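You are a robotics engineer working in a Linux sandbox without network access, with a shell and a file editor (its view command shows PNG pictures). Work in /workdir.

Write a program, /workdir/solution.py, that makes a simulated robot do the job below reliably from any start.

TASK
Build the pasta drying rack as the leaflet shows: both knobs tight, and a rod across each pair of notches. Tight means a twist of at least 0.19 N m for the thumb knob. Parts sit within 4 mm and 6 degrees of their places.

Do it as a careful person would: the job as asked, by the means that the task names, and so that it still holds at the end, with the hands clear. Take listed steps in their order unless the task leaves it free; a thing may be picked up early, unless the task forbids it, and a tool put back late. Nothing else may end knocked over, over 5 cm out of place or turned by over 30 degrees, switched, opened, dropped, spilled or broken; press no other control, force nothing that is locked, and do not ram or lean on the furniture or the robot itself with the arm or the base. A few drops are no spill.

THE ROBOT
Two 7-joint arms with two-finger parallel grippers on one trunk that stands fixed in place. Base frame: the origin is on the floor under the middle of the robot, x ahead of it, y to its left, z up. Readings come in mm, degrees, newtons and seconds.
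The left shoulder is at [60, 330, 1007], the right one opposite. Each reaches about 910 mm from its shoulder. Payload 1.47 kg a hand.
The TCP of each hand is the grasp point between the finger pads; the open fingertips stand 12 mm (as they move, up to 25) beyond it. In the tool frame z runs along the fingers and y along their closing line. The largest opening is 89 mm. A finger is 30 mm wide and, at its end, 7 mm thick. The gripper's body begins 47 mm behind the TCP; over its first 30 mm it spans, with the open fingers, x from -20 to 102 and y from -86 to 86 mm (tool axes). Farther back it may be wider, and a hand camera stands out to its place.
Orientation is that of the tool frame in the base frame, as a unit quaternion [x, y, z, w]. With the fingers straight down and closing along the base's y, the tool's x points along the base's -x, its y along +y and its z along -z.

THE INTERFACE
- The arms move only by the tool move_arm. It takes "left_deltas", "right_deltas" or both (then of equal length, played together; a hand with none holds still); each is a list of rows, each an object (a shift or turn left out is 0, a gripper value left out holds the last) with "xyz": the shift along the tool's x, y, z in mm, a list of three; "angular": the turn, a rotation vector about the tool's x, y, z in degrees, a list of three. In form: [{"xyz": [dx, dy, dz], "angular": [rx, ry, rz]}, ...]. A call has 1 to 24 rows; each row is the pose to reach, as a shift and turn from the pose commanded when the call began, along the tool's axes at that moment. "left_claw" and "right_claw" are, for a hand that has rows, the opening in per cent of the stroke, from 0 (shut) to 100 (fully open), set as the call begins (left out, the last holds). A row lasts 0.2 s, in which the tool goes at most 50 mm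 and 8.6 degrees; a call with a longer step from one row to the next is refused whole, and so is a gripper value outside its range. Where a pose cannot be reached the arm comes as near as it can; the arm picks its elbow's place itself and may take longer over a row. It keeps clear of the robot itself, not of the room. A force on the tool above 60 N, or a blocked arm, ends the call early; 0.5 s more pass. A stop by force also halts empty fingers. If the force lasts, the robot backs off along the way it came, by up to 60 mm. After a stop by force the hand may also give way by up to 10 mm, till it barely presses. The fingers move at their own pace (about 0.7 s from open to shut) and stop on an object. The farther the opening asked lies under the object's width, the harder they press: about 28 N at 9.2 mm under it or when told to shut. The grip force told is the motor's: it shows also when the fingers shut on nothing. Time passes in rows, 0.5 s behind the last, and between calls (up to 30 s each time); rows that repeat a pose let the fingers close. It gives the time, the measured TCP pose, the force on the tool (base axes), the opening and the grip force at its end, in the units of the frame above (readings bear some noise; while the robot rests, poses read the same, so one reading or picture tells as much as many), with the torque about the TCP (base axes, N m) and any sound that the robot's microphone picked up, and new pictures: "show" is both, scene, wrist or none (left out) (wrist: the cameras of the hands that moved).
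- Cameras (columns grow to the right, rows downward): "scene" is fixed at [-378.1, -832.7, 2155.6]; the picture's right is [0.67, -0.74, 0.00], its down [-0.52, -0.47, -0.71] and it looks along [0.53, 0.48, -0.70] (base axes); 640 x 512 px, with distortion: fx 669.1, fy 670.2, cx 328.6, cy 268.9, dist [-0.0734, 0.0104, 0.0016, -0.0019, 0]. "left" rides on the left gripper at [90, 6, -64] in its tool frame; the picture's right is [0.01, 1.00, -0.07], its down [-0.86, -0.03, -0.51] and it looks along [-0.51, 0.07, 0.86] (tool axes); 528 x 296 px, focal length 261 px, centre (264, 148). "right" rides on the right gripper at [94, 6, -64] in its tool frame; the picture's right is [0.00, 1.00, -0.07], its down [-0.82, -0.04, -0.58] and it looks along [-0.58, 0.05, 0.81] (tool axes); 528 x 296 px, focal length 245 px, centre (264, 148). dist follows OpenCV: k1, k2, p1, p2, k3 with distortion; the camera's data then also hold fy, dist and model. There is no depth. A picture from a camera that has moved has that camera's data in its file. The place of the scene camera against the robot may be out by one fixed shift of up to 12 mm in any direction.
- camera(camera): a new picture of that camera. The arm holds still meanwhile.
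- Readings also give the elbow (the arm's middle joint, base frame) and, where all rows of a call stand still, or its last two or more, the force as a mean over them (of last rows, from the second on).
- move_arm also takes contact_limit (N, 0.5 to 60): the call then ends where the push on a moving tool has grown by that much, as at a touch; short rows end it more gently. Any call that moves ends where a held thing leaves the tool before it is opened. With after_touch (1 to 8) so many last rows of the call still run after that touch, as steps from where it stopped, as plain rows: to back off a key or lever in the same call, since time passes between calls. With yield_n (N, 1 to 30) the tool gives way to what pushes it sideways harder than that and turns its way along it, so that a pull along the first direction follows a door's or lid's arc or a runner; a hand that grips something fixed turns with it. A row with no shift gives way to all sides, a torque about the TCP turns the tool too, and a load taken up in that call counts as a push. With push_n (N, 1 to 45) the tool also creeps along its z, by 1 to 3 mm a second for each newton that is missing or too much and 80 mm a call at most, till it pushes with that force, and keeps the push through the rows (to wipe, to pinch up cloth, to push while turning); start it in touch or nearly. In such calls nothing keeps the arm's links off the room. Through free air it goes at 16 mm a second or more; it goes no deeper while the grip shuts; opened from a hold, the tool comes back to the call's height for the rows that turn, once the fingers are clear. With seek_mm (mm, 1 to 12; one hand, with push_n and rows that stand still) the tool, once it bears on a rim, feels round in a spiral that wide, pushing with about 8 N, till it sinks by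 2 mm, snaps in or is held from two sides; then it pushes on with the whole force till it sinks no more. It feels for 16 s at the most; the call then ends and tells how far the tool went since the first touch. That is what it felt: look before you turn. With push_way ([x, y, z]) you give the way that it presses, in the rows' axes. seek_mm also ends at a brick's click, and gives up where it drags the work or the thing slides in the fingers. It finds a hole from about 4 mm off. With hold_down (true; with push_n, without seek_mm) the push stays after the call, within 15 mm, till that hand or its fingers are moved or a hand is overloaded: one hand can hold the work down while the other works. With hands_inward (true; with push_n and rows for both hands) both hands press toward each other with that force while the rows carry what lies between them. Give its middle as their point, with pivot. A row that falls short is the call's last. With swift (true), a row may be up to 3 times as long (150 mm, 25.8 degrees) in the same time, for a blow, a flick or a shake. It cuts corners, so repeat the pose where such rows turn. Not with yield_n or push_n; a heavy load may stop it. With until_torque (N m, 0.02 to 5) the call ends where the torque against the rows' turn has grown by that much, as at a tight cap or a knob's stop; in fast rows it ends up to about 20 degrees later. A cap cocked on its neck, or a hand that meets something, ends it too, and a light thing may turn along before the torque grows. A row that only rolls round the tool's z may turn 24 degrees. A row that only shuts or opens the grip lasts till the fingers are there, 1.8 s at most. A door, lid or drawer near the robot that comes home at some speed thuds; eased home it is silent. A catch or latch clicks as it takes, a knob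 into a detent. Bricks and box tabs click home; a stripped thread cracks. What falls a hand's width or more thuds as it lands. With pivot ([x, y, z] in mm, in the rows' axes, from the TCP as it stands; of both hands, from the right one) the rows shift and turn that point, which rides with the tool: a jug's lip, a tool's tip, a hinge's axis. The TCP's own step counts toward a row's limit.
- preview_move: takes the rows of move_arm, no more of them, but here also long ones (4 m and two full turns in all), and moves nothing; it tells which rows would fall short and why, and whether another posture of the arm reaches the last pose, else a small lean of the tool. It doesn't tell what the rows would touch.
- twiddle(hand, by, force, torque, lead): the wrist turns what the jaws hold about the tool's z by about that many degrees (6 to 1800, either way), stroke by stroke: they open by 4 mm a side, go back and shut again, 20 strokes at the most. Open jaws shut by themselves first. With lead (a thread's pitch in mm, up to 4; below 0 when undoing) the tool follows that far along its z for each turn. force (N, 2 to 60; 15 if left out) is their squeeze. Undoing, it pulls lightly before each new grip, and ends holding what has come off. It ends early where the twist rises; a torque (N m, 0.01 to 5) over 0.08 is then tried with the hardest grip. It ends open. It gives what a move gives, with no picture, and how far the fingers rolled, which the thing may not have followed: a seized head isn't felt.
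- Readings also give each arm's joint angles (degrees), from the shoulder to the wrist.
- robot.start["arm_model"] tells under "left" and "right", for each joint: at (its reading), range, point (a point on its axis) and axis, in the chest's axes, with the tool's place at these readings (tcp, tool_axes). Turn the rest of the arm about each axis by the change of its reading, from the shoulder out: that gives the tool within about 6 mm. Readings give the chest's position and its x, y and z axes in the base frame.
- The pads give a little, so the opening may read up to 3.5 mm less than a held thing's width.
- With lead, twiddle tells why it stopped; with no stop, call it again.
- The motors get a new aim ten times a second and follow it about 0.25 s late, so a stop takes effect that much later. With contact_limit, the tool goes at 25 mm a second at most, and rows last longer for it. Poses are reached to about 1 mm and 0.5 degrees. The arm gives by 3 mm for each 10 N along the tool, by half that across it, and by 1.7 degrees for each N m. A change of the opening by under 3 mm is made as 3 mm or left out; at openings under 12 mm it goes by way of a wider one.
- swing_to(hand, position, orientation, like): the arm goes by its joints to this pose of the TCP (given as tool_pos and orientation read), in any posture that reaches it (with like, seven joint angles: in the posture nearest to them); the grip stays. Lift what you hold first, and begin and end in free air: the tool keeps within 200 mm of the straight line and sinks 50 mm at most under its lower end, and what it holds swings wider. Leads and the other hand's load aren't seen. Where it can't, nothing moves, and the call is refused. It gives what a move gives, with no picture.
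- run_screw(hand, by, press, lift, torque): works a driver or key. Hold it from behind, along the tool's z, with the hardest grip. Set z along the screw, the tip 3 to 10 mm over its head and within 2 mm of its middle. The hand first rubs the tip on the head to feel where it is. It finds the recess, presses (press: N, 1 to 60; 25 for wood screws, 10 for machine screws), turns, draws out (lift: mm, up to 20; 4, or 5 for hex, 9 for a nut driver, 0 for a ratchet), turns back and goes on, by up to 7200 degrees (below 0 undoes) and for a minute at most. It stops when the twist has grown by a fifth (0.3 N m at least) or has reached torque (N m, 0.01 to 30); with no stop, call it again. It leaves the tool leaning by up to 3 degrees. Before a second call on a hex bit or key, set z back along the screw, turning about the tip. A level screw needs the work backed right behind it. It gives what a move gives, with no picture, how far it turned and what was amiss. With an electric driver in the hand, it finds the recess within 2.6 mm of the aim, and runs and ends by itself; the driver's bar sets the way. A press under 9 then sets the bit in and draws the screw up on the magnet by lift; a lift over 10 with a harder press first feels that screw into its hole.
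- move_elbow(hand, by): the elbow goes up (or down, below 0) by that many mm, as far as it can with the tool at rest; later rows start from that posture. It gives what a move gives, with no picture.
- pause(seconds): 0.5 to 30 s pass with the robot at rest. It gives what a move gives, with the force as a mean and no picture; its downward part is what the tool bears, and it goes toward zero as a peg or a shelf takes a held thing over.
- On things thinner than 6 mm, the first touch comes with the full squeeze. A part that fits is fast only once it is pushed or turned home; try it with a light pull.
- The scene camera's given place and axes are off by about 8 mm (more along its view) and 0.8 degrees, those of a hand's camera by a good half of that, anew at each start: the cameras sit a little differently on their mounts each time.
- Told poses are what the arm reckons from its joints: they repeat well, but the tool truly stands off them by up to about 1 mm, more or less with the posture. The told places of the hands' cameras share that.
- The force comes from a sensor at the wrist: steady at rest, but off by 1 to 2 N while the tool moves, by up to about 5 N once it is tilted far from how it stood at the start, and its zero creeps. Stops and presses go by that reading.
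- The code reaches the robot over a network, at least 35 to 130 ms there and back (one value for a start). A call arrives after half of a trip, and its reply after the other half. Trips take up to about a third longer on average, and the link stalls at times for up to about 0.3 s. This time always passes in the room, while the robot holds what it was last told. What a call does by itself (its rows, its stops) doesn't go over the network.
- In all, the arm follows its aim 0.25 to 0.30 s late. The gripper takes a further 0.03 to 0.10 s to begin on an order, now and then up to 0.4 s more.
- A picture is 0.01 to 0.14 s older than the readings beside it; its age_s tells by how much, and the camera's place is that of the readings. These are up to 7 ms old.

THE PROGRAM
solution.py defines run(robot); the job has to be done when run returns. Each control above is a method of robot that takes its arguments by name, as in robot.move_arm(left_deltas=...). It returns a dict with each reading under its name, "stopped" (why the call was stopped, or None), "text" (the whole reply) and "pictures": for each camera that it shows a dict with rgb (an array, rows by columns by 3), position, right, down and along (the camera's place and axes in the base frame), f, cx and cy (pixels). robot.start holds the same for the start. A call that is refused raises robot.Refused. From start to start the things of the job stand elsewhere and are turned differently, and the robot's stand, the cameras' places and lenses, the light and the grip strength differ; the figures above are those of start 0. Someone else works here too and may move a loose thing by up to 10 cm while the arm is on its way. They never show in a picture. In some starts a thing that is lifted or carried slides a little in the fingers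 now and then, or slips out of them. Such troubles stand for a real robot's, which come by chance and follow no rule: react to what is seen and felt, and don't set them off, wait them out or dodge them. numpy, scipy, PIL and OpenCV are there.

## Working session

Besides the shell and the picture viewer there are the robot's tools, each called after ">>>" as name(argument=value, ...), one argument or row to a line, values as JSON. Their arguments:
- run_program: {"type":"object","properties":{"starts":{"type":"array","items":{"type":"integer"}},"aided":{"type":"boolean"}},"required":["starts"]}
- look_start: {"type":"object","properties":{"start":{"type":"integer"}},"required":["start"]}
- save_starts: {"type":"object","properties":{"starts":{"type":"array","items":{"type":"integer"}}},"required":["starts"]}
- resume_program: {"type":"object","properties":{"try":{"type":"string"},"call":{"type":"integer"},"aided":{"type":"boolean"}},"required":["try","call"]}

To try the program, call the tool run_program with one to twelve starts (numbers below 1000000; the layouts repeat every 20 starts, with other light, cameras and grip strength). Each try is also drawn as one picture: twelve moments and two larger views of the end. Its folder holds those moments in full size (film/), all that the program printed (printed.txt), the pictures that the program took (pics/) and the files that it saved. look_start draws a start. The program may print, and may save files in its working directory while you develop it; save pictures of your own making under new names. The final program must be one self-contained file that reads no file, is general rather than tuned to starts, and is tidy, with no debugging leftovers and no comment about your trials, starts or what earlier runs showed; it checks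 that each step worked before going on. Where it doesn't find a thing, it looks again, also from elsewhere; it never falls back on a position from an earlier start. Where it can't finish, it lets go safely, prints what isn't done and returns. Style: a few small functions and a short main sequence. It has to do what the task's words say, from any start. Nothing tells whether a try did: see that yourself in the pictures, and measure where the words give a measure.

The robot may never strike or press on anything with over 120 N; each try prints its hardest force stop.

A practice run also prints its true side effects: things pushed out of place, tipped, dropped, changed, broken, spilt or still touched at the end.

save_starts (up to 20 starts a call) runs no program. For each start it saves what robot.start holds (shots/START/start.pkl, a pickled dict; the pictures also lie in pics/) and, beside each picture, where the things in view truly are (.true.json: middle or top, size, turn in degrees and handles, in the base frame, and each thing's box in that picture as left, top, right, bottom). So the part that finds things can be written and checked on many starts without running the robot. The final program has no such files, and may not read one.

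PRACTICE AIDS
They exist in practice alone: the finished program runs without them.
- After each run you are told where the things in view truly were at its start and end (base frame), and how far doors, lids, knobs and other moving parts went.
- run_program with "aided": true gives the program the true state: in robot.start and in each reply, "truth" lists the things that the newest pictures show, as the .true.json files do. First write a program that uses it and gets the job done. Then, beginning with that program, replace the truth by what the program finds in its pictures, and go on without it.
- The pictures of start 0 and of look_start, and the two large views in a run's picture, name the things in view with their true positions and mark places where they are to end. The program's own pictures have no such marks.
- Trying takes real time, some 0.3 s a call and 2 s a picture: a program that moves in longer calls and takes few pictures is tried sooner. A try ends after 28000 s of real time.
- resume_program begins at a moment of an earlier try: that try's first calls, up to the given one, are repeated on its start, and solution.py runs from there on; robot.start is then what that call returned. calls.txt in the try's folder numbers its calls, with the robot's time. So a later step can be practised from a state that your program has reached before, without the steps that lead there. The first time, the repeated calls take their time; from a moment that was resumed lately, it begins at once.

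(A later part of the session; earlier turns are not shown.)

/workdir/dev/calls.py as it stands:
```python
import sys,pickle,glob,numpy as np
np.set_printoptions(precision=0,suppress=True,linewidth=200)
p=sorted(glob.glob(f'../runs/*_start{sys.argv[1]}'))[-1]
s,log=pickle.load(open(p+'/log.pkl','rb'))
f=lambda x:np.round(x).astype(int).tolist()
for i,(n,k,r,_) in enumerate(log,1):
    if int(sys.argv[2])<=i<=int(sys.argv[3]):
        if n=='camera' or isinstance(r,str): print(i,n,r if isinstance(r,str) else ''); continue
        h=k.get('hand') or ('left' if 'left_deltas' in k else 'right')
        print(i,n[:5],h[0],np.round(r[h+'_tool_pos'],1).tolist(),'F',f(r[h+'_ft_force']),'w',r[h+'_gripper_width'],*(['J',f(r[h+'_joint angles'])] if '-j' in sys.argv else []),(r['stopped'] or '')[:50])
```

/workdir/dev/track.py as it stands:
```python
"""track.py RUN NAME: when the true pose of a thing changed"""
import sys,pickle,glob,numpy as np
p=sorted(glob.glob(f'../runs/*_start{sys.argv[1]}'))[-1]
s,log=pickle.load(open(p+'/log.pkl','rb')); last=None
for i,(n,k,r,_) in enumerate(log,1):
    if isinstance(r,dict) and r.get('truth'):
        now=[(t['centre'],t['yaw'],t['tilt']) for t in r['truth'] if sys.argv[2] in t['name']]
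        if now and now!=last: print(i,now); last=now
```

```bash
cd /workdir/dev && cat p3_job.py
```

```text
# ---------------------------------------------------------------- finding things

UNSEEN = box((200, 1200), 2000, (0, 1020))  # kept clear of until the things in it are found
SURVEY = {'left': ((400, 420, 28), (620, 480, 28), (800, 280, 55), (800, 40, 55), (640, 160, 28), (420, 60, 28)),
          'right': ((400, -300, 28), (620, -300, 28), (560, -40, 28))}  # x, y and the tool's pitch

# Sides to look from: the camera's turn from outward, the tool's pitch, and the distance.
FROM_AFAR = (-130, 0, 380), (-60, -20, 360), (0, 40, 400), (60, -20, 360), (130, 0, 380)
FROM_NEARBY = (100, 0, 240), (0, 45, 260), (-100, 0, 240)
FROM_CLOSE = (-110, -15, 200), (0, -15, 200), (110, -15, 200)
FROM_ABOVE = (-70, 10, 420), (0, 28, 420), (70, 10, 420)

PLAIN, SURE, GONE = .72, .6, .5  # shares of its outline with which a part shows plainly, is there, is gone


class Seat:
    """A place in the rack, at an offset from the parts in the seats that bear it."""

    def __init__(self, kind, bearers=(), offset=(0, 0, 0), facing=None):
        self.kind, self.bearers, self.offset, self.facing = kind, bearers, offset, facing
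        self.part, self.loose = None, kind is KNOB

    @property
    def ready(self):
        return all(seat.part and seat.ready for seat in self.bearers)

    @property
    def done(self):
        return self.part and not self.loose

    @property
    def ground(self):
        return self.bearers[0].ground if self.bearers else self

    @property
    def ideal(self):
        """Its pose in a rack without any play."""
        if not self.bearers:
            return self.pose
        return np.mean([seat.ideal for seat in self.bearers], 0) @ shift(*self.offset)

    @property
    def error(self):
        """How far its part is from there, seen from above. A crossbar can also turn, within its play."""
        error = inv(rigid(self.ideal)) @ self.part.aligned(self.ideal)
        return norm(error[:2, 3]) + 2 * abs(rotvec(error)[2]) * (self.kind is BAR)

    @property
    def pose(self):
        """Where its part belongs. One that rests on two others is centred over the base, lengthwise."""
        if not self.bearers:
            return self.part.aligned(self.facing)
        points = [apply(seat.part.aligned(seat.pose), self.offset) for seat in self.bearers]
        middle, along, level = np.mean(points, 0), unit(points[0] - points[-1]), self.ground.pose
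        way = middle - level[:3, 3]
        way -= along * (along[:2] @ way[:2])
        return about(level, nudge([*way, *np.degrees(np.cross(unit(level[:3, 0]), along))]))

    @property
    def entry(self):
        """Where its part is let go of: a knob atop its thread, a rod a little inward so as not to tip the posts."""
        return self.pose @ shift(0, -self.offset[1] / 100, THREAD * (self.kind is KNOB))

    def holds(self, part, slack):
        """Whether the part sits in it. A rod may be off lengthwise, and a loose knob sits higher."""
        error = inv(rigid(self.pose)) @ part.aligned(self.pose)
        away = error[:3, 3] - [0, 0, np.clip(error[2, 3], 0, THREAD) * self.loose]
        away /= 5 if self.kind is ROD else 1.5, 1.5, 2
        turned = rotvec(error) * ((0, 2, 2) if self.kind is ROD else (1, 1, self.kind is not KNOB))
        return part.kind is self.kind and norm(away) < slack and norm(turned) < 3 * slack


THREAD = 6.3  # how far a knob goes down as it is tightened
NOTCHES = -36, 100, -68, 68, -100, 36  # from far to near on each side, keeping the posts balanced
STANDS = 181  # how far a crossbar is over the foot of its post
TIPPED = [turn(x, y) for x, y in product((0, -4, 4), repeat=2)]  # how a post can stand in its socket


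def rack_seats(base, arm):
    """The seats in the leaflet's order, with y pointing away from that arm."""
    ground = Seat(BASE, facing=base.aligned(arm.facing(base.pose[:3, 3]) @ turn(z=-90)))
    ground.part = base
    posts = [Seat(POST, [ground], (x, 0, 168)) for x in (90, -90)]
    bars = [Seat(BAR, [post], (0, 0, 23)) for post in posts]
    knobs = [Seat(KNOB, [bar], (0, 0, 25)) for bar in reversed(bars)]
    return [ground, *posts, *bars, *knobs, *(Seat(ROD, bars, (0, y, 5)) for y in NOTCHES)]


class Bench:
    """The two arms, and what is known of the things on the table."""

    def __init__(self, robot):
        self.arms = [Arm(robot, side) for side in SURVEY]
        self.table = shift(z=740)  # a usual height, to aim the first pictures by
        self.fixtures, self.parts, self.seats, self.spots = [UNSEEN], [], [], []
        self.setbacks = 0
        self.last_seen = {}  # for a kind, where a part of it went missing

    @property
    def size(self):
        return self.table[0, 0]

    @property
    def rack(self):
        return [seat.part for seat in self.seats if seat.part]

    def spares(self, kind):
        return [part for part in self.parts if part.kind is kind and part not in self.rack]

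    def missing(self, kind):
        return kind.count - sum(part.kind is kind for part in (*self.parts, self.arm.held) if part)

    def boxes(self, *but):
        return [part.box for part in self.parts if part not in but]

    def screens(self, *but):
        return self.boxes(*but) + [self.arm.pose @ load for load in self.arm.load]

    def obstacles(self, *but, arm=None):
        """The boxes that an arm has to keep clear of, with the other arm's column and its parked hand."""
        other = next(other for other in self.arms if other is not (arm or self.arm))
        column, hand = shift(*other.pivots[0]) @ box(140, 140, (-300, 70)), other.pose @ box(220, 220, (-300, 25))
        return self.fixtures + self.boxes(*but) + [column] + [hand] * other.parked

    def doubts(self, count):
        """Chance costs that make the choices differ after setbacks."""
        return np.random.default_rng(self.setbacks).uniform(0, 12 * max(0, self.setbacks - 1), count)

    def travel(self, pose):
        arm, obstacles = self.arm, self.obstacles()
        if not (arm.travel(pose, obstacles) or arm.travel(arm.home, obstacles) and arm.travel(pose, obstacles)):
            raise Setback(f'the {arm.side} arm finds no clear way')

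    def use(self, arm):
        """Makes way for this arm by parking the other one."""
        for self.arm in self.arms:
            if self.arm is not arm and not self.arm.parked:
                self.travel(self.arm.home)
        self.arm = arm

    def glance(self, point, yaw, pitch, reach, part=None):
        """A picture of the point, from as nearly that side and distance as the arm can take it."""
        unsure = [pose @ kind.shape.box for kind, pose in self.last_seen.items() if self.missing(kind)]
        arm, obstacles = self.arm, self.obstacles() + unsure + ([part.box] if part else [])
        changes = sorted(product((0, 15, 30, 45), (0, 25, -25, 50, -50), (0, 40, 90, 150)),
                         key=lambda c: c[0] + abs(c[1]) + c[2] / 3)
        poses = [shift(*point) @ arm.facing(point) @ turn(y=-tilt) @ turn(z=yaw + aside) @ DOWN @ turn(y=pitch)
                 @ shift(*-arm.mount[:3, 3] - (reach + more) * unit(np.array([-.47, .06, .88])))
                 for tilt, aside, more in changes]
        room = arm.room(arm.solve(poses), hand_boxes(arm.opening) + arm.load, obstacles).min(1)
        screens = box_faces(self.boxes(part) if part else [])
        for pose in np.array(poses)[room > MARGIN + 2]:
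            if not hidden((pose @ arm.mount)[:3, 3], point[None], screens)[0] and arm.travel(pose, obstacles):
                return [arm.picture()]
        return []

    def survey(self, arm):
        self.use(arm)
        return [view for x, y, pitch in SURVEY[arm.side]
                for view in self.glance(np.array([x, y, self.table[2, 3]]), 0, pitch, 500)]

    def look(self, pose, sides, part=None):
        return [view for side in sides for view in self.glance(pose[:3, 3], *side, part)]

    def look_across(self, pose, reach):
        """Two opposite views, with the pose's x running across the pictures."""
        x, y = (self.arm.facing(pose[:3, 3]).T @ pose)[:2, 0]
        return self.look(pose, [(np.degrees(np.arctan2(y, x)) + side, 0, reach) for side in (90, -90)])

    def look_at_rack(self):
        return self.look_across(self.rack[0].pose @ shift(z=185), 290)

    def refit(self, part, views):
        kind, slides = part.kind, range(-24, 25, 12) if part.kind is ROD else [0]
        fits = [fit_pose(kind, part.pose @ shift(x=x), views, self.screens(part), kind.spread) for x in slides]
        return max(fits, key=lambda fit: merit(fit) - distance(fit.pose, part.pose) / 2)

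    def measure(self, part, views):
        """Measures the part anew. Gives the share of it that is there: all, if it is out of sight."""
        fit = self.refit(part, views)
        if fit.count > 30 and fit.share > SURE:
            part.pose = fit.pose
        return fit.share if fit.count > 30 else 1

    def rack_in_place(self, views):
        """Whether most of what shows of the rack is where it was."""
        fits = [(self.refit(part, views), part.pose) for part in self.rack]
        return sum(fit.count * (1 if fit.share > SURE and distance(fit.pose, pose) < 3 else -1)
                   for fit, pose in fits) >= 0

    def forget(self, part):
        self.parts.remove(part)
        self.last_seen[part.kind] = part.pose
        for seat in self.seats:
            seat.part = None if seat.part is part else seat.part

    def admit(self, kind, fit):
        """Takes a missing part into account if it shows where no other one is. Dark spots can pass for a knob."""
        sunk = max(0, self.table[2, 3] - apply(fit.pose, kind.shape.corners)[:, 2].min())
        part, least = Part(kind, shift(z=sunk) @ fit.pose), PLAIN if kind is KNOB and self.setbacks < 3 else SURE
        apart = all(distance(part.box, other) > 11 for other in self.boxes())
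        if self.missing(kind) and apart and fit.count > 60 and fit.share > least:
            self.parts.append(part)

    def fit_closely(self, part, patch):
        """Fits a part to pictures from close by: resting as its patch does or, if that isn't plain, propped up."""
        def best(guesses):
            return max((fit_guise(part.kind, guess, views, self.boxes()) for guess in guesses), key=merit)

        views, middle = self.look(part.box, FROM_CLOSE, part), shift(*part.box[:3, 3])
        fit = best([patch, shift(*(middle - patch @ part.kind.shape.box)[:3, 3]) @ patch])
        if part.kind is KNOB or fit.share > PLAIN:
            return fit
        slants = [shift(z=8) @ middle @ spin @ turn(x=10) @ inv(middle @ spin) @ part.pose for spin in spins(60)]
        fit = best([fit.pose, part.pose, *slants])
        return best([fit.pose])

    def identify(self, kind, views):
        """Looks for the missing parts of a kind on the table. What isn't plain is seen from close by."""
        for rest in kind.rests:
            if not self.missing(kind) or not views:
                return
            tall = [part.box for part in self.parts if part.kind is not BASE]
            found = patches(kind, self.table @ rest, views, tall)[:self.missing(kind) + 8]
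            fits = [fit_guise(kind, pose, views, self.boxes()) for _, pose in found]
            ratings = [score + fit.share * fit.count / (fit.count + 50) for (score, _), fit in zip(found, fits)]
            for rating, fit, (_, pose) in sorted(zip(ratings, fits, found), key=lambda item: -item[0]):
                if not self.missing(kind) or rating < .9:
                    break
                if kind is KNOB or fit.share < PLAIN or fit.count < 800:
                    fit = self.fit_closely(Part(kind, fit.pose), pose)
                self.admit(kind, fit)

    def search(self, kind):
        """Looks for what is missing of a kind: near its last place, on the rack, then all over the table."""
        if self.missing(kind) and kind in self.last_seen:
            views = self.look(shift(*self.last_seen[kind][:2, 3]) @ self.table, FROM_ABOVE)
            if not self.rack_in_place(views):
                self.inspect()
            self.identify(kind, views)
        if self.missing(kind):
            self.inspect()
        for arm in sorted(self.arms, key=lambda arm: arm is not self.arm):
            if self.missing(kind):
                self.identify(kind, self.survey(arm))

    def find_rack(self, riders, views):
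        """The pose of a base that may have been moved, with these parts on it."""
        base = self.rack[0]
        above = self.look(base.pose, FROM_ABOVE)
        found = Part(BASE, find_base(above, self.table)).aligned(base.pose)
        fits = [fit_pose(BASE, guess, views + above, self.screens(base, *riders)
                         + [guess @ inv(base.pose) @ part.box for part in riders], BASE.spread)
                for guess in (base.pose, *(found @ shift(x, y) for x, y in product((-16, -8, 0, 8, 16), (-8, 0, 8))))]
        fit = max(fits, key=merit)
        if fit.share < SURE:
            raise Setback('the base does not show clearly')
        return fit.pose

    def follow_tipping(self, riders, views):
        """Sees by each crossbar whether its post has tipped. What rests on both goes along halfway."""
        for bar in (part for part in riders if part.kind is BAR):
            ideal = min((seat.ideal for seat in self.seats if seat.kind is BAR), key=lambda p: distance(p, bar.pose))
            foot = ideal @ shift(z=-STANDS)
            best = max((fit_pose(BAR, guess, views, self.screens(bar), BAR.spread)
                        for guess in (bar.pose, *foot @ TIPPED @ shift(z=STANDS))), key=merit)
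            if merit(best) > 15:
                x, y = np.degrees((inv(foot) @ (best.pose - bar.pose))[:2, 3] / STANDS)
                for part in riders:
                    share = 1 - abs((inv(foot) @ part.pose)[0, 3]) / 180
                    part.pose = foot @ turn(-share * y, share * x) @ inv(foot) @ part.pose
                bar.pose = best.pose

    def follow_rack(self, riders):
        """Measures the base, and takes it that these parts on it went along. Gives views of them."""
        base, before, views = self.rack[0], self.rack[0].pose, self.look_at_rack()
        self.follow_tipping(riders, views)
        if self.measure(base, views) < .75:
            base.pose = self.find_rack(riders, views)
        for part in riders:
            part.pose = base.pose @ inv(before) @ part.pose
        if distance(base.pose, before) > 2:
            views = self.look_at_rack()
            self.follow_tipping(riders, views)
        return views

    def inspect(self, *parts):
        """Measures the rack and these parts on it, and sees which seats are filled."""
        riders = [*self.rack[1:], *parts]
        views = self.follow_rack(riders)
        for part in riders:
            if self.measure(part, views) < GONE and (part in parts or part.kind is ROD) and not self.arm.held:
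                self.forget(part)
        for seat in self.seats:
< truncated lines 298-375 >
...pitch) @ shift(aside, 0, depth - fingertip(width)),
                1.5 * norm(handle[:3, 3]) + 8 * (kind.pads[0][1] - depth) + 4 * abs(aside))
               for handle, pitch, (aside, depth) in product(handles, range(-180, 180, 15), kind.pads)]
    holds, costs = map(np.array, zip(*options))
    fits = gaps(holds[:, None] @ hand_boxes(width + kind.play), [kind.shape.box])[:, 0] > 2
    return holds[fits], costs[fits]


def underlay(bench, kind, pose):
    """The box of a mat that may lie under a part."""
    top = min(apply(pose, kind.shape.corners)[:, 2].min(), bench.table[2, 3] + 9)
    return shift(*pose[:2, 3], top) @ box(400, 400, (-20, 0))


def rate_holds(bench, arm, part, pose, holds, lift):
    """For each hold on the part, were it at that pose: how awkward it is, and the tool's best pose."""
    hand = hand_boxes(part.kind.width * bench.size + part.kind.play)
    obstacles = bench.obstacles(part, arm=arm) + [underlay(bench, part.kind, pose)]
    tools = (pose @ part.kind.twins)[:, None] @ holds
    costs = np.full(tools.shape[:2], np.inf)
    free = (lean(tools) < 100) & (distance(pose, shift(*arm.pivots[0])) < 900)
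    free[free] = gaps(tools[free][:, None] @ hand, obstacles).min(1) > 1.2
    if free.any():
        at = tools[free]
        joints = arm.solve(np.concatenate([at, shift(z=lift) @ at]))
        room = np.min([*np.split(arm.room(joints, hand, obstacles), 2),
                       *(gaps((at @ shift(z=-z))[:, None] @ hand, obstacles) for z in (BACK / 2, BACK))], 0)
        roofed = np.min([gaps((shift(z=z) @ at)[:, None] @ hand, obstacles) for z in (100, 150, 200)], (0, 2)) < 15
        joints = joints.reshape(2, -1, 7)
        spare = np.minimum(joints - JOINT_LIMITS[:, 0], JOINT_LIMITS[:, 1] - joints)[..., 3:].min((0, 2))
        cost = (lean(at) + abs(joints[0, :, 6]) / 15 + abs(joints[0, :, 0]) + (60 / room.clip(5)).sum(1)
                + 60 / spare.clip(1) + 40 * roofed + bench.doubts(len(at)))
        costs[free] = np.where((room.min(1) > 1) & (np.ptp(joints, axis=0).max(1) < 40) & (spare > 3), cost, np.inf)
    return costs.min(0), tools[costs.argmin(0), np.arange(len(holds))]


def plan_grasp(bench, part, stops):
    """How to take the part so that it can go to the first of these poses, by way of the others if
    need be. Gives the arm, the hold, the tool's pose and the number of the stop to go to, or None."""
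    holds, hold_costs = holds_on(part.kind, part.kind.handles, bench.size)
    rated = [[rate_holds(bench, arm, part, pose, holds, part.kind.lift) for arm in bench.arms]
             for pose in (part.pose, *stops)]
    costs = np.array([[cost for cost, _ in row] for row in rated])
    moves = costs[:, None] + costs + hold_costs + [[100 if arm is bench.arm else 120] for arm in bench.arms]
    chain = shortest_chain(np.nan_to_num(moves.min((2, 3)), posinf=0))
    if not chain:
        return None
    arm, hold = np.unravel_index(moves[0, chain[1]].argmin(), costs.shape[1:])
    return bench.arms[arm], holds[hold], rated[0][arm][1][hold], chain[1] - 1


def lay_bys(bench, kind):
    """Poses in which a knob can be laid down, to be taken anew."""
    ways = [shift(z=14), shift(z=7) @ DOWN] + [shift(z=22) @ spin @ turn(x=90) for spin in spins(45)]
    poses = [spot @ way for spot in bench.spots for way in ways if kind is KNOB]
    return [pose for pose in poses if gaps([pose @ kind.shape.box], bench.boxes()).min() > 10]


# ---------------------------------------------------------------- handling

# Torques over the 0.19 N m asked for, and degrees a row. Should the base slide, it lags behind the quick twists.
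TWISTS = (.22, 2), (.24, 6), (.22, 6), (.21, 6)
TRUE = 3.2  # how far off its place a mounted part may be


def still_there(bench, part, views):
    """Measures a part from over its handle. From there, a rod's ends show too poorly to go by."""
    before = part.pose
    share = bench.measure(part, views)
    along = (inv(part.pose) @ before)[0, 3] * (part.kind is ROD)
    part.pose = part.pose @ shift(x=along)
    return share > SURE and abs(along) < 18


def reach_for(bench, part, hold):
    """Brings the open fingers round the part, seeing on the way that it is still there."""
    arm, play = bench.arm, part.kind.play
    roomy = gaps(part.pose @ hold @ hand_boxes(part.width + 2 * play), bench.obstacles(part)).min() > 1
    arm.open_to(part.width + (2 if roomy else 1) * play)
    bench.travel(arm.backed(part.pose @ hold))
    views = [arm.picture()]
    there = still_there(bench, part, views)
    if there:
        arm.move(arm.backed(part.pose @ hold @ shift(z=8)))
        if not arm.move(part.pose @ hold, step=4, contact_limit=6):
            arm.move(arm.aim @ shift(z=-2))
        there = still_there(bench, part, views + [arm.picture()])
        if there and distance(arm.pose, part.pose @ hold) < 7 + bench.setbacks:
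            return
        arm.move(arm.backed(arm.aim))
    bench.forget(part)
    raise Setback(f'the fingers do not get round a {part.kind.name}' if there else
                  f'a {part.kind.name} is no longer where it was')


def let_go(arm, part):
    arm.held = None
    arm.open_to(part.width + part.kind.play)
    arm.move(arm.backed(arm.aim), step=12)


def pick(bench, part, hold):
    arm = bench.arm
    reach_for(bench, part, hold)
    arm.open_to(0)
    off = inv(arm.pose) @ part.pose @ hold
    arm.held, arm.hold, arm.slip = part, hold, shift(off[0, 3], 0, off[2, 3]) @ turn(y=rotvec(off)[1])
    bench.forget(part)
    if part.box[2, 3] < bench.table[2, 3] + 150:
        part.origin = part.pose
    if not (arm.gripping and arm.move(shift(z=part.kind.lift) @ arm.aim, step=10) and arm.gripping):
        raise Setback(f'a {part.kind.name} did not come up')


def see_slip(arm, view):
    """Measures how the part lies in the fingers now. How far it has slid down is left to touch."""
    def slipped(x, twist):
        return pads @ shift(x[0], 0, x[1]) @ turn(y=x[2] + twist) @ inv(pads) @ arm.grip

    def fitted(twist):
        fits = [fit_edges(arm.held.kind.shape, [view], [], lambda x, _: (
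            shift(z=x[3] - slide) @ arm.pose @ shift(y=x[4]) @ turn(x=x[5]) @ slipped(x, twist)),
            (.7, .7, 2, 4, 1, 1), 8) for slide in (0, 6, 12)]
        x, share, _ = max(fits, key=lambda fit: min(fit[1], PLAIN))
        return share - abs(twist) / 100, slipped(x, twist)

    pads = shift(*min((arm.grip @ arm.held.kind.handles)[:, :3, 3], key=norm))
    rating, grip = max(map(fitted, (0, 7, -7, 14, -14, 21, -21)), key=lambda item: item[0])
    if rating > GONE:
        arm.slip = grip @ arm.hold


def touch_down(arm, pose):
    """Lowers the held part over that pose till it bears; gives its height above the pose then."""
    arm.move(shift(z=arm.aim[2, 3] - pose[2, 3]) @ pose)
    arm.move(shift(z=-6) @ pose, step=3, contact_limit=arm.held.kind.push)
    if not arm.gripping:
        raise Setback(f'a {arm.held.kind.name} slipped out')
    return arm.pose[2, 3] - pose[2, 3]


def set_in(arm, pose):
    """Lowers the held part into its seat, and tells whether it went in.

    Unless it plainly does, it touches the rim beside the seat, and feels about till it sinks under that.
    """
    def aside(radius, angle):
        return shift(*apply(turn(z=angle), pose[:3, 1])[:2] * radius) @ pose

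    kind = arm.held.kind
    if kind is not KNOB and touch_down(arm, pose) < 5:
        return True
    arm.move(shift(z=kind.lift) @ pose, step=10)
    rim = touch_down(arm, aside(7.5, 0))
    for radius, angle in ((0, 0), *product((1.8, 3.6), (0, 180, 90, 270, 45, 225, 135, 315))):
        arm.move(shift(z=4) @ arm.aim)
        if touch_down(arm, aside(radius, angle)) < rim - kind.sinks:
            return True
    return False


def place(bench, pose, seat=None):
    """Puts the held part at that pose, which is the seat's if one is given, and lets go of it."""
    arm, part = bench.arm, bench.arm.held
    (cost,), (tool,) = rate_holds(bench, arm, part, pose, arm.hold[None], part.kind.lift)
    if np.isinf(cost):
        if seat:
            put_back(bench)
        raise Setback(f'the place of a {part.kind.name} is out of reach')
    pose = tool @ inv(arm.hold)
    bench.travel(shift(z=part.kind.lift) @ tool)
    view = arm.picture()
    see_slip(arm, view)
    if seat and not bench.rack_in_place([view]):
        arm.move(arm.backed(arm.aim))
        if not bench.rack_in_place(bench.look_at_rack()):
            put_back(bench)
            bench.inspect()
            raise Setback('the rack is no longer where it was')
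        bench.travel(shift(z=part.kind.lift) @ tool)
    goal = rigid(pose @ inv(arm.grip))
    if not seat and part.kind is not POST:
        touch_down(arm, goal)
    elif not set_in(arm, goal) and seat:
        arm.move(shift(z=part.kind.lift) @ goal)
        if bench.setbacks % 2:
            put_back(bench)
            bench.forget(part)
        bench.inspect()
        raise Setback(f'a {part.kind.name} does not go in')
    part.pose = pose
    bench.parts.append(part)
    let_go(arm, part)
    return part


def put_back(bench):
    if bench.arm.held:
        place(bench, bench.arm.held.origin)


def fetch(bench, kind, spares, goal):
    """Takes up one of the parts for that pose. If it can't go there in one hold, it is laid down in a better way."""
    spares = sorted(spares, key=lambda part: (
        distance(part.pose, goal) > 40, round(part.aligned(goal)[2, 2]), distance(part.pose, goal)))
    for part, stops in product(spares, ([goal], [goal, *lay_bys(bench, kind)])):
        if plan := plan_grasp(bench, part, stops):
            break
    else:
        if spares:
            bench.forget(spares[bench.setbacks % len(spares)])
            bench.search(kind)
        raise Setback(f'there is no {kind.name} that can be taken')
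    arm, hold, tool, stop = plan
    if arm is not bench.arm:
        bench.use(arm)
        bench.inspect()
    part.pose = tool @ inv(hold)
    if part.kind is ROD:
        bench.measure(part, bench.look_across(part.pose, 210))
    pick(bench, part, hold)
    if stop:
        bench.forget(place(bench, stops[stop]))


def approach(bench, part, holds, hold_costs=0):
    """Brings a hand round a mounted part, in the best of these holds. Gives the arm, the hold and the tool's pose."""
    for arm in sorted(bench.arms, key=lambda arm: arm is not bench.arm):
        costs, tools = rate_holds(bench, arm, part, part.pose, holds, 0)
        best = (costs + hold_costs).argmin()
        if np.isfinite(costs[best]):
            bench.use(arm)
            part.pose = tools[best] @ inv(holds[best])
            reach_for(bench, part, holds[best])
            return arm, holds[best], tools[best]
    raise Setback(f'a {part.kind.name} is out of reach')


def draw_home(bench, seat):
    """Grips a crossbar or a rod off its middle and draws it to its very place. A tipped post comes along."""
    part = seat.part
    arm, hold, _ = approach(bench, part, *holds_on(part.kind, part.kind.handles[1:2], bench.size))
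    goal = Part(part.kind, seat.ideal).aligned(part.pose)
    if part.kind is BAR:
        goal[2, 3] = part.pose[2, 3]
    arm.open_to(0)
    arm.move(goal @ hold, step=2, contact_limit=8)
    let_go(arm, part)
    bench.inspect()
    if seat.part and seat.error > TRUE:
        raise Setback(f'a {part.kind.name} stays off its place')


def tighten(bench, seat):
    """Gives the knob a run of turns, on an upright post. It is tight once it takes the torque, down on its crossbar."""
    if seat.error > 2 * TRUE:
        return draw_home(bench, seat.bearers[0])
    knob = seat.part
    knob.pose = shift(*knob.pose[:3, 3]) @ grow(bench.size)
    arm, hold, tool = approach(bench, knob, np.array([grow(1 / bench.size) @ DOWN @ shift(z=-18)]))
    arm.move(shift(*knob.pose[:3, 3] - (tool @ inv(hold))[:3, 3]) @ tool)
    stopped = arm.spin()
    at_torque = stopped and arm.opening > knob.width and arm.twist(TWISTS)
    knob.pose[2, 3] = (arm.pose @ inv(hold))[2, 3]
    let_go(arm, knob)
    bench.inspect()
    seat.loose = not at_torque or knob.pose[2, 3] - seat.pose[2, 3] > 3
    if stopped and seat.loose:
        raise Setback('a knob does not get tight')


# ---------------------------------------------------------------- the job

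def turn_knobs(bench):
    """Lays a knob that is upside down on its side, while there is most room. Tells whether there is none."""
    put_back(bench)
    bench.search(KNOB)
    upturned = [knob for knob in bench.spares(KNOB) if knob.pose[2, 2] < -.5]
    if upturned:
        fetch(bench, KNOB, upturned, bench.rack[0].pose @ shift(z=216))
    return not upturned


def mount(bench, kind):
    """Takes the next step on the first seat that isn't done, or tells that those of this kind are."""
    undone = [seat for seat in bench.seats if not seat.done]
    if not any(seat.kind is kind for seat in undone):
        return True
    seat = undone[0]
    if seat.part:
        tighten(bench, seat)
    elif bench.arm.held:
        bench.inspect(place(bench, seat.entry, seat))
    else:
        bench.search(seat.kind)
        if not seat.part:
            fetch(bench, seat.kind, bench.spares(seat.kind), seat.entry)
    if seat.done:
        bench.setbacks = 0
    return False


def true_up(bench, kind):
    """Corrects the mounted part of this kind that is most off its place, or tells that none is."""
    if not mount(bench, kind):
        return False
    seat = max((seat for seat in bench.seats if seat.kind is kind), key=lambda seat: seat.error)
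    if seat.error <= TRUE:
        return True
    draw_home(bench, seat)
    return False


def withdraw(bench):
    put_back(bench)
    bench.use(None)
    return True


def persist(bench, step, *details):
    """Repeats the step till it tells that it is through, unless there are too many setbacks in a row."""
    bench.setbacks = 0
    for _ in range(80):
        arm = bench.arm
        try:
            if arm.held and not arm.gripping:
                bench.last_seen[arm.held.kind] = shift(*(arm.pose @ arm.grip - arm.held.pose)[:2, 3]) @ arm.held.pose
                let_go(arm, arm.held)
            if step(bench, *details):
                return True
        except (Setback, arm.robot.Refused) as setback:
            print(f'Setback: {setback}.')
            bench.setbacks += 1
            if bench.setbacks > 6:
                break
    return False


def run(robot):
    bench = Bench(robot)
    built = persist(bench, explore) and persist(bench, mount, POST)
    if built:
        persist(bench, turn_knobs)
        built = persist(bench, mount, BAR) and persist(bench, mount, KNOB)
    if built:
        persist(bench, true_up, BAR)
        built = persist(bench, mount, ROD) and persist(bench, true_up, ROD)
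    if not persist(bench, withdraw):
        print('Not done: the hands are not clear.')
    undone = ', '.join(seat.kind.name for seat in bench.seats if not seat.done)
    print('The rack is built.' if built else f"Not done: {undone or 'the whole rack'}.")
```

```bash
cd /workdir/dev && sed -n 290,378p p3_job.py
```

```text
    def inspect(self, *parts):
        """Measures the rack and these parts on it, and sees which seats are filled."""
        riders = [*self.rack[1:], *parts]
        views = self.follow_rack(riders)
        for part in riders:
            if self.measure(part, views) < GONE and (part in parts or part.kind is ROD) and not self.arm.held:
                self.forget(part)
        for seat in self.seats:
            if seat.ready and (not seat.part or seat.kind is ROD) and not self.arm.held:
                if not seat.part and self.missing(seat.kind):
                    self.admit(seat.kind, self.refit(Part(seat.kind, seat.entry), views))
                slack = 3.6 if seat.part else 2.8
                seat.part = next((part for part in self.parts if seat.holds(part, slack)), None)


def find_base(views, table):
    found = patches(BASE, table, views, []) if views else []
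    if not found:
        raise Setback('the base is not in sight')
    return found[0][1]


def calibrate(views, *guesses):
    """Finds the error of one camera together with the base's pose and size, from the best of these guesses."""
    def placed(guess, x):
        return guess @ shift(*x[6:9]) @ turn(z=x[9]) @ grow(1 + x[10])

    def fitted(guess):
        x, share, _ = fit_edges(BASE.shape, views, [], lambda x, v: v.pose @ inv(v.pose @ nudge(x)) @ placed(guess, x),
                                (4, 4, 7, .6, .6, .6, 10, 10, 10, 3, .05), len(REACHES))
        return share, nudge(x), placed(guess, x)

    share, error, pose = max(map(fitted, guesses), key=lambda item: item[0])
    if share < PLAIN:
        raise Setback('the base does not show clearly')
    views[0].camera.error = views[0].camera.error @ error
    return pose


def first_look(bench, arm):
    """Surveys the table with one arm and calibrates its camera on the base."""
    views = bench.survey(arm)
    arm.camera.grey = np.median([view.image[:200] for view in views], (0, 1, 2))
    views += bench.look(find_base(views, bench.table) @ BASE.shape.box, FROM_AFAR)
    pose = calibrate(views, *(find_base(views, bench.table @ grow(size)) for size in (.94, 1, 1.06)))
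    bench.table = shift(z=pose[2, 3]) @ grow(norm(pose[:3, 0]))
    return views, Part(BASE, pose)


def mat_spots(bench):
    """Places on the mat of the posts and crossbars, halfway between them."""
    pairs = sorted(product(bench.spares(POST), bench.spares(BAR)), key=lambda p: distance(p[0].pose, p[1].pose))
    return [shift(*(post.pose + bar.pose)[:2, 3] / 2, bar.pose[2, 3]) @ grow(bench.size) @ shift(z=-11)
            for post, bar in pairs[:2]]


def explore(bench):
    """Finds the table, the leaflet and all the parts."""
    left, right = bench.arms
    bench.fixtures, bench.parts = [UNSEEN], []
    views, base = first_look(bench, left)
    bench.parts = [base]
    bench.identify(POST, views)
    bench.fixtures = [rigid(bench.table) @ box((200, 1200), 2000, (-50, 0)), find_leaflet(views, bench.table)]
    bench.fixtures += [post.pose @ box(35, 35, (-158, -141)) for post in bench.parts[1:]]
    views += bench.look(base.box, FROM_NEARBY)
    base.pose = calibrate(views, base.pose)
    more = first_look(bench, right)[0] + bench.look(base.box, FROM_NEARBY)
    base.pose = calibrate(more, base.pose)
    bench.table = shift(z=base.pose[2, 3]) @ grow(norm(base.pose[:3, 0]))
    bench.parts, bench.seats = [base], rack_seats(base, right)
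    bench.measure(base, views)
    bench.use(left)
    for kind in KINDS:
        bench.identify(kind, views + more)
        bench.search(kind)
    bench.spots = mat_spots(bench)
    return True


# ---------------------------------------------------------------- choosing grasps

def holds_on(kind, handles, size):
    """Poses of the tool on a part, in the part's frame, and how much each is to be avoided."""
    width = kind.width * size
    options = [(handle @ grow(1 / size) @ DOWN @ turn(y=pitch) @ shift(aside, 0, depth - fingertip(width)),
                1.5 * norm(handle[:3, 3]) + 8 * (kind.pads[0][1] - depth) + 4 * abs(aside))
               for handle, pitch, (aside, depth) in product(handles, range(-180, 180, 15), kind.pads)]
    holds, costs = map(np.array, zip(*options))
```

```bash
cd /workdir/dev && cat p2_arm.py
```

```text
# ---------------------------------------------------------------- the arms

DOWN = turn(x=180)
JOINT_LIMITS = np.array([(-170, 170), (-112, 114), (-1, 1), (30, 178), (-120, 120), (-90, 170), (-160, 160)])
BACK = 70  # how far the hand draws back from a part
MARGIN = 20  # the room that an arm keeps on its way


def fingertip(opening):
    """How far the fingers reach beyond the TCP."""
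    return np.sqrt(55 ** 2 - (opening / 2 - 9) ** 2) - 30


def finger_boxes(opening, slack=0):
    inner, tip = opening / 2, fingertip(opening)
    steps = (31, 7, 0, 10), (32, 13.5, 10, 40), (40, 30, 40, 58), (44, 48, 58, 100)
    return [side @ box(width + 2 * slack, (inner - slack, inner + thick + slack), (tip - back, tip - front + slack))
            for width, thick, front, back in steps for side in spins(180)]


def hand_boxes(opening):
    return finger_boxes(opening) + [
        box(48, 104, (-82, -47)), box((-60, 42), 108, (-160, -82)),
        box((40, 120), 64, (-104, -47)), box(104, 104, (-295, -160))]


def gaps(boxes, others):
    """For each set of boxes, how far it is at least from each of the others (below 0 if they meet)."""
    a, b = np.broadcast_arrays(np.array(boxes)[..., None, :3, :], np.array(others)[:, :3])
    between = a[..., 3] - b[..., 3]
    gap = (abs(between) - abs(a[..., :3]).sum(-1) - abs(b[..., :3]).sum(-1)).max(-1)
    near = gap < 2 * MARGIN
    a, b = a[near][..., :3], b[near][..., :3]
    crossed = np.cross(a[..., None], b[..., None, :], axis=1).reshape(-1, 3, 9)
    axes = unit(np.concatenate([a, b, crossed + 1e-6], 2).transpose(0, 2, 1))
    gap[near] = (abs(axes @ between[near][..., None]).sum(2) - (abs(axes @ a) + abs(axes @ b)).sum(2)).max(1)
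    return gap.min(-2)


def lean(poses):
    """The angle of the fingers from straight down."""
    return np.degrees(np.arccos(np.clip(-poses[..., 2, 2], -1, 1)))


class Arm:
    def __init__(self, robot, side):
        self.robot, self.side, self.reply = robot, side, robot.start
        model, chest = robot.start['arm_model'][side], robot.start['chest position']
        self.zero, self.axes, self.pivots = model['at'], np.array(model['axis']), np.add(model['point'], chest)
        self.tool = shift(*np.add(model['tcp'], chest))
        self.tool[:3, :3] = self.pose[:3, :3]
        self.mount = inv(self.pose) @ camera_pose(robot.start['pictures'][side])
        self.home = shift(*self.pivots[0] * [1, 1.4, 1] + [220, 0, 120]) @ DOWN
        self.camera, self.aim = Camera(), self.pose
        self.held = None  # the part in the fingers
        self.hold = self.slip = None  # the tool's intended pose on it, and how far the part is off that

    def reading(self, name):
        return np.array(self.reply[f'{self.side}_{name}'])

    @property
    def pose(self):
        pose = shift(*self.reading('tool_pos'))
        pose[:3, :3] = Rotation.from_quat(self.reading('orientation')).as_matrix()
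        return pose

    @property
    def opening(self):
        return float(self.reading('gripper_width'))

    @property
    def parked(self):
        return bool(distance(self.pose, self.home) < 20)

    @property
    def gripping(self):
        return abs(self.opening - self.held.width) < 4

    @property
    def grip(self):
        """The pose of the held part in the tool's frame."""
        return self.slip @ inv(self.hold)

    @property
    def load(self):
        return [self.grip @ self.held.kind.shape.box] if self.held else []

    def facing(self, point):
        """The turn that takes the base frame's x to the way from the shoulder to that point."""
        x, y, _ = point - self.pivots[0]
        return turn(z=np.degrees(np.arctan2(y, x)))

    def forward(self, joints):
        """For rows of joint angles: the tool's poses, the joints' axes and their pivots."""
        moved, axes, pivots = np.tile(np.eye(4), (len(joints), 1, 1)), [], []
        for axis, pivot, angles in zip(self.axes, self.pivots, (joints - self.zero).T):
            axes.append(moved[:, :3, :3] @ axis)
            pivots.append(moved[:, :3] @ np.r_[pivot, 1])
            moved[:, :3, :3] = moved[:, :3, :3] @ Rotation.from_rotvec(np.outer(np.radians(angles), axis)).as_matrix()
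            moved[:, :3, 3] = pivots[-1] - moved[:, :3, :3] @ pivot
        return moved @ self.tool, np.stack(axes, 1), np.stack(pivots, 1)

    def solve(self, poses, wrist=80):
        """Joint angles for these poses with the elbow up, or NaN for those out of easy reach."""
        poses = np.array(poses)
        marks = np.array([[0, 0], [0, 0], [0, -200], [1, 1]])
        joints = np.tile([0., 0, 0, 100, 0, wrist, 0], (len(poses), 1))
        for _ in range(16):
            tools, axes, pivots = self.forward(joints)
            have, want = ((p @ marks)[:, :3].transpose(0, 2, 1) for p in (tools, poses))
            slopes = np.cross(axes[:, :, None], have[:, None] - pivots[:, :, None]).reshape(-1, 7, 6)
            slopes[:, [2, 6]] = 0
            step = np.linalg.solve(slopes @ slopes.transpose(0, 2, 1) + 50 * np.eye(7),
                                   slopes @ (want - have).reshape(-1, 6, 1))[..., 0]
            joints += np.degrees(step / np.maximum(1, 2 * abs(step).max(1, keepdims=True)))
        tools, axes, _ = self.forward(joints)
        twist = Rotation.from_matrix((poses @ inv(tools))[:, :3, :3]).as_rotvec(degrees=True)
        joints[:, 6] = (twist * axes[:, 6]).sum(1)
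        bad = ((abs(want - have).max((1, 2)) > 1) | (abs(joints[:, 5]) < 14)
               | (joints != joints.clip(*JOINT_LIMITS.T)).any(1))
        joints[bad] = self.solve(poses[bad], -60) if wrist > 0 and bad.any() else np.nan
        return joints

    def eased(self, poses):
        """The poses, each leant away from the shoulder as far as it takes to reach it, if a little will do."""
        poses = np.array(poses)
        for _ in range(4):
            short = np.flatnonzero(~(self.solve(poses)[:, 3] > JOINT_LIMITS[3, 0] + 8))
            if not len(short):
                break
            for i in short:
                facing = self.facing(poses[i, :3, 3])
                poses[i] = about(poses[i], facing @ turn(y=-4) @ facing.T)
        return poses

    def backed(self, pose):
        """The pose from which the open fingers come to this one, and to which they go from it."""
        return self.eased([pose @ shift(z=-BACK)])[0]

    def room(self, joints, hand, obstacles):
        """For rows of joint angles, the gap from hand and forearm to each obstacle."""
        gap = np.full((len(joints), len(obstacles)), -np.inf)
        known = ~np.isnan(joints).any(1)
        if known.any():
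            tools, _, pivots = self.forward(joints[known])
            forearm = np.tile(box(100, 100, 100), (len(tools), 4, 1, 1))
            forearm[..., :3, 3] = np.linspace(pivots[:, 5], pivots[:, 3], 4, axis=1)
            gap[known] = gaps(np.concatenate([tools[:, None] @ hand, forearm], 1), obstacles)
        return gap

    def waypoints(self, pose, scatter):
        """Postures: the present one, that for the pose, home, some above and behind, and some at random."""
        detours = [shift(*apply(self.facing(end[:3, 3]), [-back, 0, up])) @ end
                   for end in (self.pose, pose) for up in (30, 80, 150, 240) for back in (0, 70, 150, 240)]
        nodes = np.r_[[self.reading('joint angles')], self.solve([pose, self.home, *self.eased(detours)])]
        strays = nodes[:2] + np.random.default_rng(0).normal(0, (12, 15, 0, 20, 15, 15, 20), (scatter, 2, 7))
        return np.r_[nodes, strays.reshape(-1, 7).clip(*JOINT_LIMITS.T)]

    def route(self, pose, obstacles, scatter=0):
        """Postures that lead to the pose, clear of the obstacles. A load stays over the table if it can."""
        hand, nodes = hand_boxes(self.opening) + self.load, self.waypoints(pose, scatter)
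        need = np.minimum(self.room(nodes, hand, obstacles).min(1) - 2, MARGIN)
        usable = (need == MARGIN) | (np.arange(len(nodes)) < 2) & np.isfinite(need)
        ahead = self.forward(np.nan_to_num(nodes))[0][:, 0, 3]
        overhang = (ahead[:2].min() - ahead).clip(0) * len(self.load)
        lengths = np.where(np.outer(usable, usable), norm(nodes[:, None] - nodes, axis=2) + 30 + overhang, 0)
        checked = set()
        while chain := shortest_chain(lengths):
            legs = [leg for leg in zip(chain, chain[1:]) if leg not in checked]
            if not legs:
                return nodes[chain]
            for a, b in legs:
                checked.add((a, b))
                way = np.linspace(nodes[a], nodes[b], int(lengths[a, b] / 3))
                if self.room(way, hand, obstacles).min() < min(need[a], need[b]):
                    lengths[a, b] = 0
        return None if scatter else self.route(pose, obstacles, 60)

    def travel(self, pose, obstacles):
        """Swings to the pose by a clear way, and tells whether there was one."""
        chain = self.route(pose, obstacles)
        if chain is None:
            return False
        stops = np.concatenate([np.linspace(a, b, int(abs(b - a)[:6].max() / 35) + 2)[1:]
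                                for a, b in zip(chain, chain[1:])])
        for joints, stop in zip(stops, [*self.forward(stops)[0][:-1], pose]):
            try:
                self.reply = self.robot.swing_to(
                    hand=self.side, position=stop[:3, 3].tolist(), like=joints.tolist(),
                    orientation=Rotation.from_matrix(stop[:3, :3]).as_quat().tolist())
            except self.robot.Refused:
                return False
            self.aim = self.pose if self.reply['stopped'] else stop
            if self.reply['stopped']:
                raise Setback(f"the {self.side} arm was stopped: {self.reply['stopped']}")
        return True

    def move(self, pose, step=20, roll=6, hold=0, **options):
        """Goes straight to the pose, and tells whether it got there without a stop."""
        change = inv(self.aim) @ pose
        way, angles = change[:3, 3], rotvec(change)
        count = min(24, int(max(norm(way) / step, norm(angles) / roll)) + 1)
        shares = [*np.linspace(0, 1, count + 1)[1:], *[1] * hold]
        rows = [{'xyz': (way * share).tolist(), 'angular': (angles * share).tolist()} for share in shares]
        self.reply = self.robot.move_arm(**{f'{self.side}_deltas': rows}, **options)
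        if self.reply['stopped']:
            share = np.clip((inv(self.aim) @ self.pose)[:3, 3] @ way / (way @ way + 1e-6), 0, 1)
            pose = self.aim @ nudge(np.r_[way, angles] * share)
        reset = 'out of reach' in self.reply['text'] or 'is now the measured one' in self.reply['text']
        self.aim = self.pose if reset else pose
        return not self.reply['stopped']

    def open_to(self, opening):
        self.move(self.aim, hold=4, **{f'{self.side}_claw': min(100., opening / .89)})

    def spin(self):
        """Spins the knob between the fingers down its thread for a while. Tells whether that came to a stop."""
        self.reply = self.robot.twiddle(hand=self.side, by=1800, force=20, torque=.08, lead=1.)
        self.aim = self.pose
        return bool(self.reply['stopped'])

    def twist(self, twists):
        """Twists it till that takes one of these torques, then a little more. Tells whether it came to one."""
        opening = self.opening
        self.move(self.aim @ turn(z=-90))
        for torque, roll in twists:
            self.open_to(0)
            self.move(self.aim @ turn(z=17), roll=roll, until_torque=torque)
            if 'torque' in (self.reply['stopped'] or ''):
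                self.move(self.aim @ turn(z=7), roll=2, until_torque=torque + .05)
                return True
            self.open_to(opening)
        return False

    def picture(self):
        screens = [self.pose @ b for b in finger_boxes(self.opening, 1.5)[:6]]
        return View(self.robot.camera(camera=self.side)['pictures'][self.side], self.camera, screens)


def shortest_chain(lengths):
    """The cheapest chain of nodes from 0 to 1, where a length of 0 is no link; empty if there is none."""
    before = dijkstra(lengths, indices=0, return_predecessors=True)[1]
    chain = [1]
    while chain[0] > 0:
        chain.insert(0, before[chain[0]])
    return chain if chain[0] == 0 else []
```

```bash
cd /workdir/dev && cat ../runs/034_start283/printed.txt | head -30; python3 track.py 283 crossbar | head -40
```

```text
Setback: the base does not show clearly.
Setback: a crossbar is no longer where it was.
Setback: there is no crossbar that can be taken.
Setback: there is no crossbar that can be taken.
Setback: there is no crossbar that can be taken.
Setback: there is no crossbar that can be taken.
Setback: there is no crossbar that can be taken.
Not done: crossbar, knob, knob, rod, rod, rod, rod, rod, rod.
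1 [([330.0, 386.0, 763.0], -98.0, 0), ([387.0, 378.0, 763.0], -98.0, 0)]
163 [([330.0, 386.0, 763.0], -98.0, 0), ([387.0, 378.0, 815.0], -98.0, 0)]
164 [([330.0, 386.0, 763.0], -98.0, 0), ([386.0, 378.0, 965.0], -98.0, 0)]
165 [([330.0, 386.0, 763.0], -98.0, 0), ([446.0, 199.0, 986.0], -161.0, 0)]
166 [([330.0, 386.0, 763.0], -98.0, 0), ([399.0, -17.0, 986.0], 136.0, 0)]
168 [([330.0, 386.0, 763.0], -98.0, 0), ([398.0, -19.0, 985.0], 136.0, 0)]
169 [([330.0, 386.0, 763.0], -98.0, 0), ([399.0, -19.0, 932.0], 136.0, 0)]
184 [([331.0, 386.0, 763.0], -98.0, 0), ([399.0, -19.0, 932.0], 136.0, 0)]
185 [([331.0, 386.0, 816.0], -98.0, 0), ([399.0, -19.0, 932.0], 136.0, 0)]
186 [([466.0, 279.0, 920.0], -161.0, 0), ([399.0, -19.0, 932.0], 136.0, 0)]
187 [([521.0, 110.0, 1014.0], 136.0, 0), ([399.0, -19.0, 932.0], 136.0, 0)]
188 [([521.0, 110.0, 984.0], 136.0, 0), ([399.0, -19.0, 932.0], 136.0, 0)]
191 [([522.0, 109.0, 932.0], 136.0, 0), ([399.0, -19.0, 932.0], 136.0, 0)]
192 [([517.0, 105.0, 933.0], 136.0, 0), ([399.0, -19.0, 932.0], 136.0, 0)]
193 [([517.0, 105.0, 1003.0], 136.0, 0), ([399.0, -19.0, 932.0], 136.0, 0)]
194 [([412.0, 52.0, 1099.0], -19.0, 0), ([399.0, -19.0, 932.0], 136.0, 0)]
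196 [([500.0, 21.0, 1099.0], 136.0, 0), ([399.0, -19.0, 932.0], 136.0, 0)]
198 [([461.0, -14.0, 1046.0], 74.0, 10), ([399.0, -19.0, 932.0], 136.0, 0)]
199 [([461.0, -13.0, 1046.0], 74.0, 10), ([399.0, -19.0, 932.0], 136.0, 0)]
200 [([455.0, 34.0, 1053.0], 109.0, 17), ([399.0, -19.0, 932.0], 136.0, 0)]
201 [([438.0, 83.0, 1048.0], 145.0, 28), ([399.0, -19.0, 932.0], 136.0, 0)]
203 [([496.0, 93.0, 1045.0], -145.0, 10), ([399.0, -19.0, 932.0], 136.0, 0)]
205 [([499.0, 89.0, 1047.0], -145.0, 10), ([399.0, -19.0, 932.0], 136.0, 0)]
206 [([513.0, 102.0, 1003.0], 136.0, 0), ([399.0, -19.0, 932.0], 136.0, 0)]
207 [([513.0, 101.0, 1003.0], 136.0, 0), ([399.0, -19.0, 932.0], 136.0, 0)]
208 [([528.0, 53.0, 1046.0], 84.0, 10), ([399.0, -19.0, 932.0], 136.0, 0)]
209 [([528.0, 52.0, 1046.0], 84.0, 10), ([399.0, -19.0, 932.0], 136.0, 0)]
210 [([495.0, 22.0, 833.0], -127.0, 26), ([390.0, -27.0, 932.0], 131.0, 4)]
211 [([501.0, 22.0, 783.0], -124.0, 0), ([399.0, -18.0, 932.0], 131.0, 0)]
```

```bash
cd /workdir/dev && python3 calls.py 283 174 214 | cut -c1-220
```

```text
174 swing l [504.5, 25.4, 1115.5] F [0, 0, 0] w 33.2 
175 camera 
176 move_ l [504.5, 25.5, 1115.4] F [0, 1, -1] w 44.0 
177 swing l [512.2, 172.1, 1041.7] F [0, 0, -1] w 44.0 
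178 swing l [449.4, 304.4, 951.7] F [0, 0, 0] w 44.0 
179 swing l [330.3, 385.8, 850.2] F [0, 0, -1] w 44.0 
180 camera 
181 move_ l [330.6, 385.3, 842.9] F [0, 0, -1] w 44.0 
182 move_ l [330.8, 386.1, 780.6] F [0, 1, 0] w 44.0 
183 camera 
184 move_ l [330.8, 386.1, 780.7] F [0, 1, 0] w 21.6 
185 move_ l [330.6, 386.5, 832.8] F [0, 0, -1] w 21.6 
186 swing l [466.1, 279.5, 937.5] F [0, 1, -1] w 21.6 
187 swing l [521.5, 109.9, 1031.3] F [0, 0, -1] w 21.6 
188 swing l [521.5, 109.8, 1001.1] F [0, 0, -1] w 21.6 
189 camera 
190 move_ l [521.4, 109.8, 1001.2] F [0, 0, -1] w 21.6 
191 move_ l [521.9, 109.4, 949.6] F [0, 0, 0] w 21.6 stopped in row 20 (left hand): the force on the to
192 move_ l [521.8, 109.5, 949.6] F [0, 1, 0] w 32.8 
193 move_ l [521.3, 109.9, 1019.2] F [0, 1, -1] w 32.8 
194 swing l [410.1, 45.7, 1115.5] F [0, 0, -1] w 32.8 
195 camera 
196 swing l [504.1, 24.9, 1115.6] F [0, 1, -1] w 32.8 
197 camera 
198 swing l [467.8, -12.4, 1062.4] F [0, 1, -1] w 32.8 
199 camera 
200 swing l [457.5, 39.8, 1070.3] F [0, 0, -2] w 32.8 
201 swing l [435.3, 92.8, 1063.4] F [-1, 1, -1] w 32.8 
202 camera 
203 swing l [490.4, 95.8, 1061.4] F [0, 0, -1] w 32.8 
204 camera 
205 move_ l [490.5, 96.5, 1062.0] F [0, 0, -1] w 44.0 
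206 swing l [521.0, 109.9, 1018.5] F [0, 1, -1] w 44.0 
207 camera 
208 swing l [539.7, 54.0, 1061.8] F [0, 1, -2] w 44.0 
209 camera 
210 swing l [522.0, 104.1, 1070.3] F [0, 0, 0] w 44.0 
211 swing l [489.0, 151.4, 1062.7] F [0, 1, -1] w 44.0 
212 camera 
213 swing l [542.8, 164.7, 1062.4] F [0, 0, -1] w 44.0 
214 camera 
```

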